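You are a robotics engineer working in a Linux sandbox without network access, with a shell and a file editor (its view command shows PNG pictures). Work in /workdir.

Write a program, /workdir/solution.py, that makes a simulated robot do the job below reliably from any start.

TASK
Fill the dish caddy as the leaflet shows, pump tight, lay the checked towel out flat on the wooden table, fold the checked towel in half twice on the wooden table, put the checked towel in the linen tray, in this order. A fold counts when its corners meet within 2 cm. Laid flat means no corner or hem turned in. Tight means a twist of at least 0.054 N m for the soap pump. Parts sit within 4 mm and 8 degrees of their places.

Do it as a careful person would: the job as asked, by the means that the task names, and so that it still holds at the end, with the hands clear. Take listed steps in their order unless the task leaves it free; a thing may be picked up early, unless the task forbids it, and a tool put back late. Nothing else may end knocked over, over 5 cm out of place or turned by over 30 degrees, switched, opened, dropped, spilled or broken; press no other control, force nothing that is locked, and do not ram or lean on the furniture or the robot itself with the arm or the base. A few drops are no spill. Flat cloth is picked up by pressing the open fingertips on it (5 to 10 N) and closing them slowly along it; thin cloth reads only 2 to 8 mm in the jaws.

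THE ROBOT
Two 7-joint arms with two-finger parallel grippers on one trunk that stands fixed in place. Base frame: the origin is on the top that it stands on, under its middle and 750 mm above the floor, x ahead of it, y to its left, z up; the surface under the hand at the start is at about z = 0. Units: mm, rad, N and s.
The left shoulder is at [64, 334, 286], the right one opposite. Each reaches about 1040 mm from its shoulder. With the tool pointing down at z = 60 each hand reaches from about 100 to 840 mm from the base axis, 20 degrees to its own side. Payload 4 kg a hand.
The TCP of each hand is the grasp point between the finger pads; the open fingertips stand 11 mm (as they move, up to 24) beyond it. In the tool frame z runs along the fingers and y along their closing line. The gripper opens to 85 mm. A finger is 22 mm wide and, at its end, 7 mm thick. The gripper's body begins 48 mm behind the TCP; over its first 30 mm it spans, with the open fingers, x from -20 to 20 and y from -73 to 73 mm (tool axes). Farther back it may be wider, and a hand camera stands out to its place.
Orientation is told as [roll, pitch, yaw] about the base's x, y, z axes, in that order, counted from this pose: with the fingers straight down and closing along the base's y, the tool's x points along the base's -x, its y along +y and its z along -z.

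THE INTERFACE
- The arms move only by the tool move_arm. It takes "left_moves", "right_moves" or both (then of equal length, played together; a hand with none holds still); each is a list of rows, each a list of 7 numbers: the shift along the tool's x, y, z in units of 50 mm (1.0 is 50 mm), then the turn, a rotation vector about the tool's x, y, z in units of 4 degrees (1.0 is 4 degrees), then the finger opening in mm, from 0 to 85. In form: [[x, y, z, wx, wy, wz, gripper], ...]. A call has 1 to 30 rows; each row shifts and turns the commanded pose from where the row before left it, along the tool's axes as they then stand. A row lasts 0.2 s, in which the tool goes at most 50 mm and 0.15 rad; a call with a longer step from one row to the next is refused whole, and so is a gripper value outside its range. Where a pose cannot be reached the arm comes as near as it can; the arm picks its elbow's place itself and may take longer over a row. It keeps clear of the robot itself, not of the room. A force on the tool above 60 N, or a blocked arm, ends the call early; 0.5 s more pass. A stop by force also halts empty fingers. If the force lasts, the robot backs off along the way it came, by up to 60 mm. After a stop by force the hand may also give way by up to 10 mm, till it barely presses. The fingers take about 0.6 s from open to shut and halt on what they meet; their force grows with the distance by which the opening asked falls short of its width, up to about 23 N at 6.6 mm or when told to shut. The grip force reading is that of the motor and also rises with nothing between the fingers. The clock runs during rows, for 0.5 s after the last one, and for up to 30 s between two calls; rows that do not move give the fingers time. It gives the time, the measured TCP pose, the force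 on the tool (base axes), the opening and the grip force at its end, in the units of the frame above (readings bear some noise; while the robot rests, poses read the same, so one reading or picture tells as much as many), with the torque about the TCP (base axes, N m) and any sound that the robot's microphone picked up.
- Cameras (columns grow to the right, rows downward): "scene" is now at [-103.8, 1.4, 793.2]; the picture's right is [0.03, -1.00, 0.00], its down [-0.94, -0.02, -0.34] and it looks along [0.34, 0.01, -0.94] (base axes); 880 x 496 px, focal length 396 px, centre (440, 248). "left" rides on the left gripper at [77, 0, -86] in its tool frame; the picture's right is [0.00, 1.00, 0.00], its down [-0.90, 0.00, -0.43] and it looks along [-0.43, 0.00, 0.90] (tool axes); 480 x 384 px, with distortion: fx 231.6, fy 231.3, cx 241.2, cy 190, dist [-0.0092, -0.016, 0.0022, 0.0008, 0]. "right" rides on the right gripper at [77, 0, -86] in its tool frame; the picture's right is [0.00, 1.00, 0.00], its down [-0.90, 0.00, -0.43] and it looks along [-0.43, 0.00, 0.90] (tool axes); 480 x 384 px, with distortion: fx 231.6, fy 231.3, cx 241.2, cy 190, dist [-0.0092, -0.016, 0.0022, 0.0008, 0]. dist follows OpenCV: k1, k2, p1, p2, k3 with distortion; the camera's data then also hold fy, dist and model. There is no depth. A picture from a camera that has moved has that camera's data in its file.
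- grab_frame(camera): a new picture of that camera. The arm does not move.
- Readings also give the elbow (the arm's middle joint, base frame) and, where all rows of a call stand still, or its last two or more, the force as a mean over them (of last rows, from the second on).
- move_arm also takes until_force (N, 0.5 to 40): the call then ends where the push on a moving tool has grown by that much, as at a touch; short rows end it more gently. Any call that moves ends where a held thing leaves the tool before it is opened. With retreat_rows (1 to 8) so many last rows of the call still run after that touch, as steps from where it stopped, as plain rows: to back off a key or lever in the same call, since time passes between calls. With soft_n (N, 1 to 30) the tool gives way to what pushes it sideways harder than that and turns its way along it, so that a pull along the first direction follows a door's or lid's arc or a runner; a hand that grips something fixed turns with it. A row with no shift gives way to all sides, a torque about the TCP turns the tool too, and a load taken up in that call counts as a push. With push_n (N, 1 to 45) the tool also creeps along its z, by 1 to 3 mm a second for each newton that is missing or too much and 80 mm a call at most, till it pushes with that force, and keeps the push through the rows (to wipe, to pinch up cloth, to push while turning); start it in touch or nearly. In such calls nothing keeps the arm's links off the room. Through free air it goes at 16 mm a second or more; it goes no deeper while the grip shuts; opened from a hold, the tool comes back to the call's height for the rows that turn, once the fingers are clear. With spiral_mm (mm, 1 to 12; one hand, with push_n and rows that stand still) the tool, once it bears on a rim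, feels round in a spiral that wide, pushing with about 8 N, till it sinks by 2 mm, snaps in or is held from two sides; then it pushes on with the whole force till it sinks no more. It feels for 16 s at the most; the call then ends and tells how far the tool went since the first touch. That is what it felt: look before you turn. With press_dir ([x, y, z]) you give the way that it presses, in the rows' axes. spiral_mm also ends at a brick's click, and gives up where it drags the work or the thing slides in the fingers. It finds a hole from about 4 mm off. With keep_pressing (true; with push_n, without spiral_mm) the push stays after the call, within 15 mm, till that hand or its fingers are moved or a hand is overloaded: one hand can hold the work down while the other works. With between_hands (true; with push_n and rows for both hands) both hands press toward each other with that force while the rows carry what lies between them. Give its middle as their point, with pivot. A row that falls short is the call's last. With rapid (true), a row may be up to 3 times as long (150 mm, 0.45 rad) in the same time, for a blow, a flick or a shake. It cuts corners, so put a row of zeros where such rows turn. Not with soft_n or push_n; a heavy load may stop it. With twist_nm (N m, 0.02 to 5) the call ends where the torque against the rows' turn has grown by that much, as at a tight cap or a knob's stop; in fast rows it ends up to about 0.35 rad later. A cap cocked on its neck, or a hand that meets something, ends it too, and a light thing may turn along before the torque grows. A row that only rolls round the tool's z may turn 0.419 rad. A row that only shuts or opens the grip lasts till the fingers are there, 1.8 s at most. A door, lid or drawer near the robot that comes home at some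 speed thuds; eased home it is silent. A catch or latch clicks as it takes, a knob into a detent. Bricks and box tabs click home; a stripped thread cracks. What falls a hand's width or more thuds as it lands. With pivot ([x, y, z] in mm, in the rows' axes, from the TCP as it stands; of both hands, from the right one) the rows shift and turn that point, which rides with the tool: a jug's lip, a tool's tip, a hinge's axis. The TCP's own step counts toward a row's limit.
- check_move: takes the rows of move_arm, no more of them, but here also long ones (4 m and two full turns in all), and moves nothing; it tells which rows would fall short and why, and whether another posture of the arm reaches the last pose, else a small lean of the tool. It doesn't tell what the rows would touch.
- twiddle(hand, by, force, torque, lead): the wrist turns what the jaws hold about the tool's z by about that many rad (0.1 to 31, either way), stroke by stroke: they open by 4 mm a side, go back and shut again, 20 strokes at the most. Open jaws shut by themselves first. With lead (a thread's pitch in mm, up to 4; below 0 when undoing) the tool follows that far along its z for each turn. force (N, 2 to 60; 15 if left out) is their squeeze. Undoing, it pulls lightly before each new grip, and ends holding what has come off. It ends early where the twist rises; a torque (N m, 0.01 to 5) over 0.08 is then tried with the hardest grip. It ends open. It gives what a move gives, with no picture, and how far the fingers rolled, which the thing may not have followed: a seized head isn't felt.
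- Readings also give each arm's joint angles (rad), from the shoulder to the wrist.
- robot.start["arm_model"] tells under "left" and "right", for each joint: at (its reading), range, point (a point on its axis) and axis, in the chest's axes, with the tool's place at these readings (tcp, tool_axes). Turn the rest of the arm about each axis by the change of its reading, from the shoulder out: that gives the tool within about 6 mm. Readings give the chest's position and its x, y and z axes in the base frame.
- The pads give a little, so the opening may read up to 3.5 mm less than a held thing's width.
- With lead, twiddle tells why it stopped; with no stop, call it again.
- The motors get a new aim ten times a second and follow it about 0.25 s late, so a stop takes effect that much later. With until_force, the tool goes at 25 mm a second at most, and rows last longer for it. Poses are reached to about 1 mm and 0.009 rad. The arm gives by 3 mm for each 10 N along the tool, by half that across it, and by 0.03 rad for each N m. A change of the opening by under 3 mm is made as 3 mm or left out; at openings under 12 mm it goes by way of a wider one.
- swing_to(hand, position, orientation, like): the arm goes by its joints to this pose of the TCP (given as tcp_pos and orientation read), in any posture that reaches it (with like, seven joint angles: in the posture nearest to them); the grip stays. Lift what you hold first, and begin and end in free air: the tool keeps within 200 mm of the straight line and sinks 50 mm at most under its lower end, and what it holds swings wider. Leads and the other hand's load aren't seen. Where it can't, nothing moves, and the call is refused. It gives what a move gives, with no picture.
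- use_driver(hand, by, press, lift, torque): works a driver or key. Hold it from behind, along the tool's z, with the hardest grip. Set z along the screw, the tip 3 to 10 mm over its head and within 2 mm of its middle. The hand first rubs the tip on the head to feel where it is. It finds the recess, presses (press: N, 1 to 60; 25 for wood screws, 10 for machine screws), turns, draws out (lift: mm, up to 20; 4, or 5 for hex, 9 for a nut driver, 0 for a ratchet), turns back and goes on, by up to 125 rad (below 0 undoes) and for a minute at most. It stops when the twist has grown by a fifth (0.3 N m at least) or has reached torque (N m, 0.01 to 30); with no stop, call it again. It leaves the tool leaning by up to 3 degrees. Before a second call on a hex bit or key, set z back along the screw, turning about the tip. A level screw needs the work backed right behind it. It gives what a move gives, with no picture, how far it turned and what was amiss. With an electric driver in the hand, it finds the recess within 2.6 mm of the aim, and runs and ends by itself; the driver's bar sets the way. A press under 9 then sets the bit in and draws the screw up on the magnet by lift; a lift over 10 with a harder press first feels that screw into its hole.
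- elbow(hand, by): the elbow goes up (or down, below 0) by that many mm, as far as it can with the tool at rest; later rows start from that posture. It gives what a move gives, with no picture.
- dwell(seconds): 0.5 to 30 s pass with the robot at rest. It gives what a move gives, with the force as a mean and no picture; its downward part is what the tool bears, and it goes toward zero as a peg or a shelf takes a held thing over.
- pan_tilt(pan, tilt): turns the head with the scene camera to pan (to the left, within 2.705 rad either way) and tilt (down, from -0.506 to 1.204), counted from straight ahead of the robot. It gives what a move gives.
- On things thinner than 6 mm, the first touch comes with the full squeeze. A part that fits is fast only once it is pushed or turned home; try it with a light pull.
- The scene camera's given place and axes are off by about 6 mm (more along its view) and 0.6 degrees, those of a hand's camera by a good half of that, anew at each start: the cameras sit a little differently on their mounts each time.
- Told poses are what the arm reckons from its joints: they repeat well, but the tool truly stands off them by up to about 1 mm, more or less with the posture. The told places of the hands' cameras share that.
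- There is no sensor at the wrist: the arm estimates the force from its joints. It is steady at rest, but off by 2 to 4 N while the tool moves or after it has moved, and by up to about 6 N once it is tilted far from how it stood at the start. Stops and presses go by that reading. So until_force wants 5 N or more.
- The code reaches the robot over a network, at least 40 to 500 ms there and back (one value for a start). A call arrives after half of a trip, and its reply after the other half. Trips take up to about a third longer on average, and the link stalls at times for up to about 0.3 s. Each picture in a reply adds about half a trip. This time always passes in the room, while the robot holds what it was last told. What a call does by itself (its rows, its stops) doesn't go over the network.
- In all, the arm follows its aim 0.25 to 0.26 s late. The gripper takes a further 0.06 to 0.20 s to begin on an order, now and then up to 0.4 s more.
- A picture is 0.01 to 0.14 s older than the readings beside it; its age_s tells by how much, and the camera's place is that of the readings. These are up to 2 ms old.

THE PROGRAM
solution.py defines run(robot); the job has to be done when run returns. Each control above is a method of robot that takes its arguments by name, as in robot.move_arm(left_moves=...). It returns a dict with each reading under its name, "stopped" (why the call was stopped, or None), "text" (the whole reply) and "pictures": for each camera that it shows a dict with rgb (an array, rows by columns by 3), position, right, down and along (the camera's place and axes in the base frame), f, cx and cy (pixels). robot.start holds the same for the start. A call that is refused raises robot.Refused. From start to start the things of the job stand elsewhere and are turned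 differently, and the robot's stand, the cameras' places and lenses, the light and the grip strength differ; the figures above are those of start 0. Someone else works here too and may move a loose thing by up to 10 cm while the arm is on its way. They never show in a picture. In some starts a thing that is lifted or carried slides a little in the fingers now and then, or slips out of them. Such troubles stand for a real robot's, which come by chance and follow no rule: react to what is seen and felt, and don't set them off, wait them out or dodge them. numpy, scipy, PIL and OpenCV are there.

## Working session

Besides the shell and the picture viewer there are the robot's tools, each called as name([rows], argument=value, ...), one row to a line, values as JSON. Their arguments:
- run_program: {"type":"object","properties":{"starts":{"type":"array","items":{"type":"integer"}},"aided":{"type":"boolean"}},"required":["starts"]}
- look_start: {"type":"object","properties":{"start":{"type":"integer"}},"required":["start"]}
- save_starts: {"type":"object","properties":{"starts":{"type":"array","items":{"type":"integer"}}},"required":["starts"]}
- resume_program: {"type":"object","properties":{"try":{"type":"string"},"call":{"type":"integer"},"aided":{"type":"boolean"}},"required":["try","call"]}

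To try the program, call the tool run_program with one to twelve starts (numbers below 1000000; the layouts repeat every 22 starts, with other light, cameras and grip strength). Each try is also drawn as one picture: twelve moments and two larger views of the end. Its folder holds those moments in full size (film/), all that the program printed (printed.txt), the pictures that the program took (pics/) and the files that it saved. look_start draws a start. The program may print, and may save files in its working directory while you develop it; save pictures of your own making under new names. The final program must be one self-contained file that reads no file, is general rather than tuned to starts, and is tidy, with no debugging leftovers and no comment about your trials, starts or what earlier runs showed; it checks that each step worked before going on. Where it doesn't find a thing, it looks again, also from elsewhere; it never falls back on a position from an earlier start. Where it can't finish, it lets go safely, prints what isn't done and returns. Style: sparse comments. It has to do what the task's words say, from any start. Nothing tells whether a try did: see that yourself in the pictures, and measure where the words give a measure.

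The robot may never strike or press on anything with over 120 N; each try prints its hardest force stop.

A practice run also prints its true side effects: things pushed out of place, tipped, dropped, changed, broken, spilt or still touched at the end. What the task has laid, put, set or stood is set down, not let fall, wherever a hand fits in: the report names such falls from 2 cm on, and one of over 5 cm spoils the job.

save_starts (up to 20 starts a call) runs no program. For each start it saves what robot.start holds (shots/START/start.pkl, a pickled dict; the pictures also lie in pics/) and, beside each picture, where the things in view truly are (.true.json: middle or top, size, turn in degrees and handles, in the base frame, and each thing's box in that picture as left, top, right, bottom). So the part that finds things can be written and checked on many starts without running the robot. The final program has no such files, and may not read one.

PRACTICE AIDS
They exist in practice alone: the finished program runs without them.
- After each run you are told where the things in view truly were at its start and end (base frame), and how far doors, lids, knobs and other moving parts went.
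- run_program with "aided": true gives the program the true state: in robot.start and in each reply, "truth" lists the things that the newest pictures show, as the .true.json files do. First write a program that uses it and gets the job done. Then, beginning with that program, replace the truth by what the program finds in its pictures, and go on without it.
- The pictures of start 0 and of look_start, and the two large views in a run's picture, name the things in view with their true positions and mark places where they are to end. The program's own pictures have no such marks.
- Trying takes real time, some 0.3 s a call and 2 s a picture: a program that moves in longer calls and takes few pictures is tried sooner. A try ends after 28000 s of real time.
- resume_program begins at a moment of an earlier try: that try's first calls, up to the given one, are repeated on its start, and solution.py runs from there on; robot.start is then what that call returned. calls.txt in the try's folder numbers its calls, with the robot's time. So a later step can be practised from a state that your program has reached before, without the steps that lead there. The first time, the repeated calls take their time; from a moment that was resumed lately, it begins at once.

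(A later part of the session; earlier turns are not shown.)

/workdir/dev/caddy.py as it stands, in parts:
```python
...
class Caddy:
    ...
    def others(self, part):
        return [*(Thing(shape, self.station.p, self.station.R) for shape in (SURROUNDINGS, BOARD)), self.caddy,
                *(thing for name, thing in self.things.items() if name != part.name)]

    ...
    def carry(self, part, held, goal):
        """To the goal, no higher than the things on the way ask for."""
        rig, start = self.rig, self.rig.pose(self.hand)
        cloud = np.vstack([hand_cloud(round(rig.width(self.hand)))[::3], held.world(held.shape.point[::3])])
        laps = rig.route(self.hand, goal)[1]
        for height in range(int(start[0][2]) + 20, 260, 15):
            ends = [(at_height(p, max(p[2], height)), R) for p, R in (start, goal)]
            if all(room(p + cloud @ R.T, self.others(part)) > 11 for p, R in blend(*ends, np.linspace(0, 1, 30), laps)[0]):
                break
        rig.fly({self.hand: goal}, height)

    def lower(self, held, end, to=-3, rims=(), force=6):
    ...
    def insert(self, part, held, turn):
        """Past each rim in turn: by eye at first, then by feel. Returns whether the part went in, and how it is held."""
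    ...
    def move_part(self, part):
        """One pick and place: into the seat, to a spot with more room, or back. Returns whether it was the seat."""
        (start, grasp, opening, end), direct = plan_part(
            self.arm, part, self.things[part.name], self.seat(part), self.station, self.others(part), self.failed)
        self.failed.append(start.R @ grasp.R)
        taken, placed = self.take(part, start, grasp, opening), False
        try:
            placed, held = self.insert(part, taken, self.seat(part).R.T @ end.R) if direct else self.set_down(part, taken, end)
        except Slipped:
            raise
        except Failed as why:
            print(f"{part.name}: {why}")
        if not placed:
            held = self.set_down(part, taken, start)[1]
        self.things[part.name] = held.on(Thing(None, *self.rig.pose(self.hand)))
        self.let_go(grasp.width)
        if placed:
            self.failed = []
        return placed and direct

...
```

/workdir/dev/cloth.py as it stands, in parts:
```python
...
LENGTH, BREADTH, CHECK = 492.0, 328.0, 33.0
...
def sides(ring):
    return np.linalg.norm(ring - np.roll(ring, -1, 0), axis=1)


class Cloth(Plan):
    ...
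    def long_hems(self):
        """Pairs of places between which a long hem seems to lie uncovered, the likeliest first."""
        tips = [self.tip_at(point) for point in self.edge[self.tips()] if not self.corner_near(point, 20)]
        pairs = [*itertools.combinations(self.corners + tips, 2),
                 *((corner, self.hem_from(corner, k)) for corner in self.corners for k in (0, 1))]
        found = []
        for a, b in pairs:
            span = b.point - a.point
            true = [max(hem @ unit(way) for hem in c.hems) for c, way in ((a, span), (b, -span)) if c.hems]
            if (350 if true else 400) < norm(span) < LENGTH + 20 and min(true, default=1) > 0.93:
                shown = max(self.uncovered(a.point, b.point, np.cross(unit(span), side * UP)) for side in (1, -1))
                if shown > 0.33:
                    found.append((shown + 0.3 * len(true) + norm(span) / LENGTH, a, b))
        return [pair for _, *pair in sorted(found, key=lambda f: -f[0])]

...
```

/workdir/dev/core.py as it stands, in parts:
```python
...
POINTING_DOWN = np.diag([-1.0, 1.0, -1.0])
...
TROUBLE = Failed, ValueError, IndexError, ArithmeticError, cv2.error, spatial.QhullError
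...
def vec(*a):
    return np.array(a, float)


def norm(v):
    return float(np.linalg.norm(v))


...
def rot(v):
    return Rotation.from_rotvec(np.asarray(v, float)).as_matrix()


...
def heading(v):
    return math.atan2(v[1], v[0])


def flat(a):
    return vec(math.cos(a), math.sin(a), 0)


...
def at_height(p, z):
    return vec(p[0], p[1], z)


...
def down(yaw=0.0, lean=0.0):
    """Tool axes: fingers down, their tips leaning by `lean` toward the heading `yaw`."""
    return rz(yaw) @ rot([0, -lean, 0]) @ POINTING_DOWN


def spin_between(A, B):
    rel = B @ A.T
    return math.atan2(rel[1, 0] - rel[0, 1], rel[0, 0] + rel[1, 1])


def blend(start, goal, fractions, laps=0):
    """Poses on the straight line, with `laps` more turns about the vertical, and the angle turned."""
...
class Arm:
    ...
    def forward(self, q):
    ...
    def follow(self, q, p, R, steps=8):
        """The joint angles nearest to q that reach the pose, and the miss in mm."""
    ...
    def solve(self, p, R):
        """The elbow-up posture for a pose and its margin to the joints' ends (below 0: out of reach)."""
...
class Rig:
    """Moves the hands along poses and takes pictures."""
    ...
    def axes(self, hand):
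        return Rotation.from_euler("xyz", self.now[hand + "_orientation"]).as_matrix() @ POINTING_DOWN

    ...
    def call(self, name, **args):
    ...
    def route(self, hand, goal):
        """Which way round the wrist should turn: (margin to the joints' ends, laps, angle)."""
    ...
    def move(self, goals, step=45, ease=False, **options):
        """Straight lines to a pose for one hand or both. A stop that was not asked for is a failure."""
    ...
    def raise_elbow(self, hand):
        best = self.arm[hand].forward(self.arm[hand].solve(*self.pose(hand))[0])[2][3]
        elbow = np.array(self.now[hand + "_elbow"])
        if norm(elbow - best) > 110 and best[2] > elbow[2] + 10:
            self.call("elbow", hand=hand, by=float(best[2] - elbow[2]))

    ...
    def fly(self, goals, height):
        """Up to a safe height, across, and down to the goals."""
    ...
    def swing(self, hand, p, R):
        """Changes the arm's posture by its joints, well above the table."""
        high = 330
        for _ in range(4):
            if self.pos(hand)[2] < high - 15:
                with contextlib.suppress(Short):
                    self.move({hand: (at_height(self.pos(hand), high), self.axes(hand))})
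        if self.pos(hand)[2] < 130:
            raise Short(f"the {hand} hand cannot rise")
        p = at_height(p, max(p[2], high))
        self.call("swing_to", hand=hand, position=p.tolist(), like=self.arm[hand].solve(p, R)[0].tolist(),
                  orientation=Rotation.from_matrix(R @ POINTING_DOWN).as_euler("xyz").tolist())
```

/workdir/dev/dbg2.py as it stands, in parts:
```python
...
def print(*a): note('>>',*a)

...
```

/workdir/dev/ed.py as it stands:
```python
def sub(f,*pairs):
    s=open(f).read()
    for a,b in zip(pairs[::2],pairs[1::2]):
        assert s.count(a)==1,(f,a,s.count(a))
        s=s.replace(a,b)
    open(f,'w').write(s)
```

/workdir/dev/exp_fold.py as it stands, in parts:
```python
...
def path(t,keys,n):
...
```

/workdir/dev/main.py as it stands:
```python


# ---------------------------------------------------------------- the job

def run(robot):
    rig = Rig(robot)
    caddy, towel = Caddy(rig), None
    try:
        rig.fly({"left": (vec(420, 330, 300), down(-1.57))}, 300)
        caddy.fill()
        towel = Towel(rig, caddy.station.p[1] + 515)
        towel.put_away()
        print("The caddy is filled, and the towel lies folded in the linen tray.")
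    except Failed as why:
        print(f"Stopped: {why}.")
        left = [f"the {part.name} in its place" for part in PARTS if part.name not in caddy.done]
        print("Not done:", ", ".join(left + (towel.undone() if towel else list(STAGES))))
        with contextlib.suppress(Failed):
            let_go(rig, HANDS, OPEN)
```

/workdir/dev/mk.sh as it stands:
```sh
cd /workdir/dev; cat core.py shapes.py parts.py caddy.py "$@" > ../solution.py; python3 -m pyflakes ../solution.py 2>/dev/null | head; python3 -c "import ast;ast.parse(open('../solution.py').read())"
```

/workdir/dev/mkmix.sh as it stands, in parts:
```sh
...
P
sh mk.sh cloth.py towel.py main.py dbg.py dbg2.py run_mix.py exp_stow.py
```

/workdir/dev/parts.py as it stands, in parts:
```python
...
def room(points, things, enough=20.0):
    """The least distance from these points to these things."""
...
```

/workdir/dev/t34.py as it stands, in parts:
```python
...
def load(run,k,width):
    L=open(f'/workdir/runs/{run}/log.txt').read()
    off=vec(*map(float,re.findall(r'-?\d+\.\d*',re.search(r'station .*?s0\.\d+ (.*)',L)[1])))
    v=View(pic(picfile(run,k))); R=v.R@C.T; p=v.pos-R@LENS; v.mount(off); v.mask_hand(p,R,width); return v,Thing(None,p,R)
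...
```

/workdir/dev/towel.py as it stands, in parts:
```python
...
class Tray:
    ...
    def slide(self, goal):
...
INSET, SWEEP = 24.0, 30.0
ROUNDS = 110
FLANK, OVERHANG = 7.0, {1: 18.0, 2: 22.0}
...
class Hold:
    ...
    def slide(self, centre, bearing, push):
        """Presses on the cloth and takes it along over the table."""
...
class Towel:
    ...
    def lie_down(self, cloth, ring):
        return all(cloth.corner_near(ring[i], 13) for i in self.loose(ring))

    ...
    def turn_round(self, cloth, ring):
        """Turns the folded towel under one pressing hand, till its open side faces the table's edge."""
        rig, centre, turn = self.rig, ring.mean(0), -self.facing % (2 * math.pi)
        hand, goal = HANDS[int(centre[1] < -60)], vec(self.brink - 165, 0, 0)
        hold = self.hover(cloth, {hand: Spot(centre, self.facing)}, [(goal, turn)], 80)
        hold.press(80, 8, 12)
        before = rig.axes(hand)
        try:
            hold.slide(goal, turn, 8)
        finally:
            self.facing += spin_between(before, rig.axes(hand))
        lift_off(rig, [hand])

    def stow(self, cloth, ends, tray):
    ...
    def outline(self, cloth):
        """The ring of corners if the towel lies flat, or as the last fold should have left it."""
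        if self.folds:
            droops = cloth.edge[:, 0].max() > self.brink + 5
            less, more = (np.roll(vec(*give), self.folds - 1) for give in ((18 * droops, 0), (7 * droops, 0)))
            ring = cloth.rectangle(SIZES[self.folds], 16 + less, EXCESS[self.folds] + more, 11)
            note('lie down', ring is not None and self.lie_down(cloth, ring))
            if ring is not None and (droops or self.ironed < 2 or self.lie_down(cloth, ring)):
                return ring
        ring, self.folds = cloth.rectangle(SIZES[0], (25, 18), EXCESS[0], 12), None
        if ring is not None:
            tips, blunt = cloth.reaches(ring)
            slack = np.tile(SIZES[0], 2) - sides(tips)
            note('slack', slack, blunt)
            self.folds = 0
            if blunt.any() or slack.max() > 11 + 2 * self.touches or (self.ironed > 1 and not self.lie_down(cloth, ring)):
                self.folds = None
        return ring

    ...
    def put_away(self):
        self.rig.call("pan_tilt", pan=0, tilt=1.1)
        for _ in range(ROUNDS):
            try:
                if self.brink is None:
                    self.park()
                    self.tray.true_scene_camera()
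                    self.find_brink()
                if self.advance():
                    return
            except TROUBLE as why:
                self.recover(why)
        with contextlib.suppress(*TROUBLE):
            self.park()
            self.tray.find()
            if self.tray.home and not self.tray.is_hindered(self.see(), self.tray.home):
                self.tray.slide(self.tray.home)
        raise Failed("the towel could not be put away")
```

```bash
cd /workdir; cat dev/parts.py
```

```text
# ---------------------------------------------------------------- the caddy and its parts

def turns(period, step):
    return np.radians(np.arange(0, period, step))


def tipped(degrees, roll=0):
    return rot([0, math.radians(degrees), 0]) @ rz(math.radians(roll))


RING, SLOT, POCKET = vec(0, -64.5, 14), vec(0, -4.3, 14), vec(0, 67.9, 14)
FLOORS = (0, 8)
HOLE = vec(130, 75, 70)
BOARD_SOLIDS = [(box((320, 220, 8), (105.4, 0, 4)), "grey"), (box((24, 24, 62), HOLE - 31 * UP), "grey")]
POST = Shape(BOARD_SOLIDS[1:], [lathe((3.5, 0), middle=HOLE, sides=12)], spacing=2)
CADDY_SOLIDS = [(box((78, 126.5, 28), (0, 35.75, 22)), "cream"), (box((78, 71.5, 6), (0, -63.25, 11)), "cream"),
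                (lathe((32.3, 0), (32.3, 13.8), middle=RING), "cream")]
OPENINGS = [frame((67, 31), SLOT + 22 * UP), frame((48.2, 48.2), POCKET + 22 * UP), lathe((28.3, 13.8), middle=RING)]
BOARD, CADDY, STATION = Shape(BOARD_SOLIDS), Shape(CADDY_SOLIDS, OPENINGS), Shape(BOARD_SOLIDS + CADDY_SOLIDS, OPENINGS)
# What stands round the board: the leaflet behind the caddy, the wall and the table.
SURROUNDINGS = Shape([(np.vstack([box((250, 520, 0), (-190, -90, 0)), box((60, 520, 0), (-240, -90, 280))]), None),
                      (box((900, 20, 900), (100, -365, 450)), None), (box((1200, 1200, 20), (100, 0, -10)), None)],
                     spacing=500)


Grasp = collections.namedtuple("Grasp", "p R width rank")


def grasps(sides, holds, leans=range(-60, 61, 10)):
    """Tool poses in a part's frame, from (heading, width there) and (height between the pads, tips beyond it)."""
    return [Grasp(height * UP + (beyond - tip_length(width)) * R[:, 2], R, width, rank)
            for yaw, width in sides for lean in leans for R in [down(yaw, math.radians(lean))]
            for rank, (height, beyond) in enumerate(holds)]


def all_round(width, step=15):
    return [(a, width) for a in turns(360, step)]


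# rests: (axes, turns about the vertical, heights of the floor); rims: how far above its seat it may catch;
# alike: turns that leave a seated part the same; shoves: more grasps, for moving it to where there is room.
# gropes: where to feel for the opening, as mm across and along the jaws' line and a swing about that line.
RINGS = [(0, 0), (0, 0), (1.3, 0), (-1.3, 0), (0, 1.2), (0, -1.2), (0, 0), (2.5, 0), (-2.5, 0), (1.2, 1.2), (-1.2, -1.2),
         (-1.2, 1.2), (1.2, -1.2), (0, 0), (3.7, 0), (-3.7, 0), (0, 2.4), (0, -2.4)]
SWINGS = [(0, along, 0.014 * k) for along, n in ((0, 6), (0.8, 3), (-0.8, 3)) for k in sorted(range(-n, n + 1), key=abs)]
Part = collections.namedtuple("Part", "name shape rests seat rims alike grasps shoves gropes", defaults=[RINGS])
ROUND = [rz(a) for a in turns(360, 15)]
SQUARE = [rz(a) for a in turns(360, 90)]
LYING = (-105, -90, 90, 105)
CUP = Part(
    "drip cup", Shape([(lathe((27.2, -15), (27.7, 15.4)), "grey")], [lathe((25.3, 15.4))]),
    [(tipped(0), [0], FLOORS), (tipped(15), turns(360, 45), [0]), (tipped(90), turns(360, 15), FLOORS)],
    RING + 15 * UP, [14], ROUND, grasps(all_round(55), [(8, 5), (12, 2)]), grasps(all_round(55), [(0, 8)], LYING))
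BRUSH = Part(
    "palm brush", Shape([(lathe((21.2, -33), (21.2, -10.5)), "wood"), (lathe((22, -10.5), (22, 0)), "wood"),
                         (lathe((9.5, 0), (15.6, 14), (16, 27), (10, 33)), "wood")]),
    [(tipped(0), [0], FLOORS), (tipped(19), turns(360, 30), [0]), (tipped(90), turns(360, 15), FLOORS)],
    RING + 37 * UP, [26], ROUND, grasps(all_round(32), [(21, 11), (21, 6)]), grasps(all_round(44), [(-8, 8)], LYING))
SPONGE_SIZE = vec(63.6, 27.6, 51.4)
SPONGE_SIDES = list(zip(turns(360, 90), (28, 64, 28, 64)))
SPONGE = Part(
    "sponge", Shape([(pillow(SPONGE_SIZE, 3.5), "pink")]),
    [(tipped(*t), turns(180, 10), FLOORS) for t in ((0, 0), (90, 0), (90, 90))] +
    [(tipped(*t), turns(360, 12), [0]) for t in ((14, 90), (10, 0))],
    SLOT + 26 * UP, [22], SQUARE[::2], grasps(SPONGE_SIDES, [(12, 11), (14, 4)]),
    grasps(SPONGE_SIDES, [(0, 7), (14, 7)], LYING) +
    [g._replace(p=R @ g.p, R=R @ g.R) for g in grasps(all_round(52, 180), [(0, 7)], [0])
     for R in (rot([math.pi / 2, 0, 0]), rot([-math.pi / 2, 0, 0]))], [(0, 0), (0, 0)])
FLASK = Part(
    "flask", Shape([(pillow((45.8, 45.8, 80), 4, (0, 0, -8.5)), "orange"), (lathe((11, 31.5), (11, 48.2)), "orange")],
                   [lathe((7, 48.2))]),
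    [(tipped(0), turns(90, 10), FLOORS), (tipped(12), turns(360, 15), [0]), (tipped(90), turns(360, 10), FLOORS)],
    POCKET + 48.5 * UP, [22], SQUARE, grasps(all_round(46, 90), [(12, 14), (16, 8)]),
    grasps(all_round(46, 90), [(-8, 10), (12, 10), (-28, 10)], LYING) + grasps(all_round(22, 30), [(41, 6)], [0]))
PUMP_TOP = [lathe((14.7, -8.8), (14.7, 8.8), sides=20), lathe((4.2, 8.8), (4.2, 25.3), sides=12),
            lathe((8.6, 25.3), (8.6, 34.7), sides=16), box((24, 6, 6), (20, 0, 31))]
STANDING_PUMP = Shape([(solid, "slate") for solid in PUMP_TOP])
PUMP = Part(
    "pump", Shape([*((solid, "black") for solid in PUMP_TOP), (lathe((2.7, -68.5), (2.7, -8.8), sides=12), "white")]),
    [(tipped(t, roll), turns(360, 8), FLOORS) for t in (80, 92, 113) for roll in (-70, 70)] +
    [(tipped(90, 180), turns(360, 8), FLOORS)],
    POCKET + 100 * UP, [65, 6], [rz(-0.07)], grasps(all_round(30, 10), [(0, 7), (0, 4)], (0, 20, 30, 40, 50, 60)),
    grasps(all_round(30, 10), [(0, 6), (-8, 6), (8, 6)], (-115, -90, -70, 70, 90, 115)) +
    grasps(all_round(5, 10), [(-23, 6), (-33, 6), (-45, 6), (-58, 6)], (-115, -90, 90, 115)))
# A lying pump is first stood in the post on the board, to be taken from above.
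PARKED_PUMP = PUMP._replace(seat=HOLE + 8.8 * UP, rims=[60], alike=ROUND, gropes=SWINGS)
PARTS = CUP, BRUSH, SPONGE, FLASK, PUMP


@functools.lru_cache(maxsize=None)
def hand_cloud(width):
    """Points on the fingers, palm, camera and wrist."""
    fine = [Shape([(block, None)], spacing=5 if i < 2 else 9).point for i, block in enumerate(hand_blocks(width))]
    camera = Shape([(box((62, 50, 50), (69, 0, -98)), None)], spacing=9).point
    wrist = lathe(*((44 if z > -170 else 52, z) for z in range(-95, -360, -22)), sides=16)
    return np.vstack([*fine, camera, wrist])


def room(points, things, enough=20.0):
    """The least distance from these points to these things."""
    least = enough
    for thing in things:
        low, high = thing.shape.corners.min(0) - enough, thing.shape.corners.max(0) + enough
        own = thing.own(points)
        near = np.all((own > low) & (own < high), 1)
        if near.any():
            least = min(least, float(thing.distance(points[near]).min()))
    return least


def hand_room(p, R, widths, things, backs=(20, 45)):
    """The room round a hand that comes along its fingers to this pose, and opens or shuts there."""
    stages = [(0, w) for w in widths] + [(back, max(widths)) for back in backs]
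    return room(np.vstack([p + (hand_cloud(w) - back * UP) @ R.T for back, w in stages]), things)


def eye(target, yaw, distance, slant=0.0):
    """The tool's pose that shows the target in the clear part of its picture, `slant` off the vertical."""
    R = down(yaw, slant - 0.18)
    return target - distance * (flat(yaw) * math.sin(slant) - UP * math.cos(slant)) - R @ LENS, R


def strain(R, gap):
    """What a tool pose costs: by its slant and its lack of room."""
    slant = 1 + R[2, 2]
    return slant + 4 * slant ** 2 + 4 * R[2, 1] ** 2 + 3 * math.exp(-gap / 2.5)


def awkward(arm, p, R):
    """A cost for leaning the hand so that the wrist comes round the shoulder, where the elbow sinks."""
    return 3 * max(R[:, 2] @ flat(heading(p - arm.point[0])), 0) + 2 * max(R[1, 2], 0) * (p[0] < 330)


def picks(choices, starts, others, failed=()):
    """The grasps that have room: (cost, room to loose things, start, grasp, opening). Failed tool axes are avoided."""
    found = []
    for start, grasp in itertools.product(starts, choices):
        p, R = start.world(grasp.p), start.R @ grasp.R
        if R[2, 2] > -0.4 or abs(R[2, 1]) > 0.3 or room(p + hand_cloud(grasp.width + 5) @ R.T, [start]) < 1:
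            continue
        fails = sum(R[:, 2] @ F[:, 2] > 0.96 and abs(R[:, 1] @ F[:, 1]) > 0.93 for F in failed)
        for opening, cost in ((grasp.width + 18, 0), (grasp.width + 9, 0.4)):
            fixed, loose = (hand_room(p, R, (grasp.width, opening), things, (17, 35, 52, 70))
                            for things in (others[:2], others[2:]))
            if min(fixed, loose) > 1.5 + 3 * max(fails - 1, 0):
                cost += strain(R, min(fixed, loose)) + 0.3 * grasp.rank + (grasp.width < 29) + 1.5 * fails
                found.append((cost, loose, start, grasp, opening))
                break
    return found


def plan(arm, found, ends, others, margin=0.0):
    """The best of these picks to bring a part to one of the ends: (start, grasp, opening, end), or None."""
    options = [(cost + strain(S, 20) + 0.08 * abs(spin_between(start.R @ grasp.R, S)) + 4 * max(S[2, 0], 0),
                start, grasp, opening, end)
               for cost, gap, start, grasp, opening in found if gap > margin
               for end in ends for S in [end.R @ grasp.R] if S[2, 2] < -0.45 and S[2, 0] < 0.45]

    @functools.lru_cache(maxsize=None)
    def reaches(*pose):
        p, R = vec(*pose[:3]), np.reshape(pose[3:], (3, 3))
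        return all(arm.solve(p + offset, R)[1] > 0.07 for offset in (0, 70 * UP, -70 * R[:, 2]))

    best = math.inf, None
    for cost, start, grasp, opening, end in sorted(options, key=lambda o: o[0]):
        if cost > best[0] - 0.3:
            break
        poses = [(thing.world(grasp.p), thing.R @ grasp.R) for thing in (start, end)]
        if all(reaches(*p.round(), *R.round(3).flat) for p, R in poses):
            gap = hand_room(*poses[1], (grasp.width, grasp.width + 10), others)
            cost += 1.5 * math.exp(-gap / 2.5) + sum(awkward(arm, *pose) for pose in poses)
            if gap > 1.5 and cost < best[0]:
                best = cost, (start, grasp, opening, end)
    return best[1]


def plan_part(arm, part, thing, seat, station, others, failed):
    """A plan into the seat or, failing that, to a free spot on the board from which there is one; and which it is."""
    def both_ways(t):
        return [t, Thing(t.shape, t.p, t.R @ tipped(180))] if part is SPONGE else [t]

    seats = [Thing(part.shape, seat.p, seat.R @ turn) for turn in part.alike]
    found = picks(part.grasps, both_ways(thing), others, failed)
    direct = plan(arm, found, seats, others)
    # Gripped at a slant, the sponge shifts in the jaws; it is first stood upright.
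    slanted = direct and part is SPONGE and direct[1].R[2, 2] > -0.9
    if direct and not slanted and (len(failed) < 3 or part is PUMP):
        return direct, True
    found += picks(part.shoves, both_ways(thing), others, failed)
    axis, tilt = thing.R[:, 2], thing.tilt()
    level = rz(-heading(axis)) @ rot(-unit(np.cross(UP, axis)) * wrap(tilt, math.pi / 2)) @ thing.R
    spots = [station.world((x, y, 8)) for x in (200, 160, 120) for y in (-70, -42, -14, 15)]
    spots = sorted((s for s in spots if norm((s - thing.p)[:2]) > 20), key=lambda s: -room(s[None] + 20 * UP, others[3:], 110))
    ends = [Thing(part.shape, spot - UP * (part.shape.corners @ R[2]).min(), R)
            for rest in [np.eye(3)] * (part is SPONGE) + [level]
            for spot in spots[:4] for yaw in (0.7, 1.2, -1.4, 2.4, -2.4, 0, 3.1) for R in [rz(yaw) @ rest]]
    onward = functools.lru_cache(maxsize=None)(lambda end: picks(part.grasps, both_ways(end), others))
    ends = [end for end in ends if room(end.world(part.shape.point), others[3:]) > 10]
    for margin, end in itertools.product((11, 5, 0), ends):
        shove = plan(arm, found, [end], others, margin)
        if shove and plan(arm, onward(end), seats, others, margin):
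            return shove, False
    last_resort = direct or plan(arm, found, ends, others)
    if last_resort:
        return last_resort, bool(direct)
    failed.clear()
    raise Failed(f"there is no room to take the {part.name}")
```

```bash
cd /workdir/dev; cat > e_.py <<'P'
from ed import sub
sub('core.py','''        self.call("swing_to", hand=hand, position=p.tolist(), like=self.arm[hand].solve(p, R)[0].tolist(),
                  orientation=Rotation.from_matrix(R @ POINTING_DOWN).as_euler("xyz").tolist())''',
'''        try:
            self.call("swing_to", hand=hand, position=p.tolist(), like=self.arm[hand].solve(p, R)[0].tolist(),
                      orientation=Rotation.from_matrix(R @ POINTING_DOWN).as_euler("xyz").tolist())
        except Slipped:
            raise
        except Failed:
            self.detour(hand, p, R)

    def detour(self, hand, p, R):
        """Points the fingers down, and turns the wrist till the straight way to a pose is open."""
        def upright(p, R):
            hub = at_height(self.arm[hand].point[0], 300) + 430 * flat(heading(p - self.arm[hand].point[0]))
            return [(hub, down(spin_between(POINTING_DOWN, R) + a)) for a in (0, 0.6, 1.2, -0.6, -1.2)]

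        for pose in [max(upright(*self.pose(hand)), key=lambda pose: self.route(hand, pose)[0]), *upright(p, R)]:
            self.move({hand: pose})
            self.raise_elbow(hand)
            if self.route(hand, (p, R))[0] > -0.08:
                return''')
sub('caddy.py','''        for height in range(int(start[0][2]) + 20, 260, 15):
            ends = [(at_height(p, max(p[2], height)), R) for p, R in (start, goal)]
            if all(room(p + cloud @ R.T, self.others(part)) > 11 for p, R in blend(*ends, np.linspace(0, 1, 30), laps)[0]):
                break
        rig.fly({self.hand: goal}, height)
''','''
        def clears(height):
            ends = [(at_height(p, max(p[2], height)), R) for p, R in (start, goal)]
            way = blend(*ends, np.linspace(0, 1, 30), laps)[0]
            return all(room(p + cloud @ R.T, self.others(part)) > 11 for p, R in way)

        rig.fly({self.hand: goal}, next(filter(clears, range(int(start[0][2]) + 20, 260, 15)), 260))
''')
sub('cloth.py','''                    found.append((shown + 0.3 * len(true) + norm(span) / LENGTH, a, b))''',
'''                    far = (a.point + b.point)[0] / 2 > self.centre[0] + 60
                    found.append((shown + 0.3 * len(true) + norm(span) / LENGTH + 0.4 * far, a, b))''')
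sub('towel.py','ROUNDS = 110','ROUNDS = 200',
'''            self.facing += spin_between(before, rig.axes(hand))
''','''            self.facing += spin_between(before, rig.axes(hand))
        hold.slide(centre + (self.brink + FLANK + OVERHANG[2] - BREADTH / 4 - goal[0], 0, 0), 0, 8)
''',
'''            if blunt.any() or slack.max() > 11 + 2 * self.touches or (self.ironed > 1 and not self.lie_down(cloth, ring)):
                self.folds = None
''','''            pleated = slack.max() > 11 + 2 * self.touches or sides(ring)[::2].mean() < LENGTH - 14
            if blunt.any() or pleated or (self.ironed > 1 and not self.lie_down(cloth, ring)):
                self.folds = None
''')
sub('main.py','''    except Failed as why:''','''    except TROUBLE as why:''')
P
python3 e_.py; cat > t39.py <<'P'
import sys,pickle; sys.path.insert(0,'/workdir/dev')
exec(open('/workdir/dev/core.py').read())
st=pickle.load(open('/workdir/shots/35/start.pkl','rb'))
class Fake:
    class Refused(Exception): pass
    start=st
rb=Fake(); rig=Rig(rb); arm=rig.arm['right']; Q=[None]; cnt=[0,0]
def state():
    p,R,pts,_=arm.forward(Q[0]); d=dict(st); d.update({'right_tcp_pos':p,'right_orientation':Rotation.from_matrix(R@POINTING_DOWN).as_euler('xyz'),'right_joint angles':Q[0],'right_elbow':pts[3],'stopped':None}); return d
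def move_arm(right_moves):
    p,R=arm.forward(Q[0])[:2]
    for r in right_moves:
        p=p+R@(vec(*r[:3])*50); R=R@rot(vec(*r[3:6])*math.radians(4)); Q[0]=np.clip(arm.follow(Q[0],p,R)[0],arm.limit[:,0]-.1,arm.limit[:,1]+.1); cnt[1]+=1
    return state()
def swing_to(**k): cnt[0]+=1; raise rb.Refused('no')
def elbow(**k): return state()
rb.move_arm,rb.swing_to,rb.elbow=move_arm,swing_to,elbow
g=np.random.default_rng(0)
def rnd():
    while 1:
        p=vec(g.uniform(250,520),g.uniform(-700,-420),120); R=down(g.uniform(0,6.3),g.uniform(-1,1))
        q,m=arm.solve(p,R)
        if m>.07 and R[2,0]<.45: return q,(p,R)
res=collections.Counter()
for i in range(120):
    Q[0]=rnd()[0]; rig.now=state(); cnt[:]=0,0
    try: rig.fly({'right':rnd()[1]},160); res['ok',cnt[0]]+=1
    except Failed as e: res[str(e),cnt[0]]+=1
print(res)
P
python3 t39.py
```

```text
Counter({('ok', 0): 119, ('ok', 1): 1})
```

```bash
cd /workdir; ls; ls dev | head -100; wc -l dev/core.py dev/shapes.py dev/parts.py dev/caddy.py dev/cloth.py dev/towel.py dev/main.py; cat dev/mkmix.sh; cat dev/mk.sh
```

```text
dev
log.txt
out
pics
runs
shots
solution.py
start0
base0.py
caddy.py
caddy_v1.py
caddy_v2.py
caddy_v3.py
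cat.py
cloth.py
cloth_v2.py
cloth_v3.py
core.py
core_v1.py
dbg.py
dbg2.py
e1.py
e10.py
e11.py
e12.py
e13.py
e14.py
e15.py
e16.py
e17.py
e18.py
e2.py
e3.py
e4.py
e5.py
e6.py
e7.py
e8.py
e9.py
e_.py
ed.py
exp_fold.py
exp_move.py
exp_screw.py
exp_stow.py
exp_survey.py
hc.py
last.sh
lg.sh
log.txt
main.py
mk.sh
mkmix.sh
mkv.sh
mock.py
mont.py
parts.py
parts_v1.py
parts_v2.py
parts_v3.py
pp.py
run_caddy.py
run_e.py
run_flat.py
run_full.py
run_mix.py
run_mix0.py
run_x.py
seen.py
shapes.py
sheet.py
six.py
sm.py
sum.py
t1.py
t10.py
t11.py
t12.py
t13.py
t14.py
t15.py
t16.py
t17.py
t18.py
t19.py
t2.py
t20.py
t21.py
t22.py
t23.py
t24.py
t25.py
t26.py
t27.py
t28.py
t29.py
t3.py
t30.py
t31.py
t32.py
t33.py
t34.py
t35.py
t36.py
t37.py
t38.py
t39.py
t4.py
   397 dev/core.py
   267 dev/shapes.py
   209 dev/parts.py
   389 dev/caddy.py
   242 dev/cloth.py
   721 dev/towel.py
    19 dev/main.py
  2244 total
# sh mkmix.sh LIMIT caddy_starts...
cd /workdir/dev; L=$1; shift
python3 - "$L" "$@" > run_mix.py <<'P'
import sys,pickle
K=[pickle.load(open(f'/workdir/shots/{s}/start.pkl','rb'))['right_tcp_pos'] for s in sys.argv[2:]]
print(f'LIMIT={sys.argv[1]}; WITH_CADDY={[list(map(float,k)) for k in K]}')
print(open('run_mix0.py').read())
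P
sh mk.sh cloth.py towel.py main.py dbg.py dbg2.py run_mix.py exp_stow.py
cd /workdir/dev; cat core.py shapes.py parts.py caddy.py "$@" > ../solution.py; python3 -m pyflakes ../solution.py 2>/dev/null | head; python3 -c "import ast;ast.parse(open('../solution.py').read())"
```

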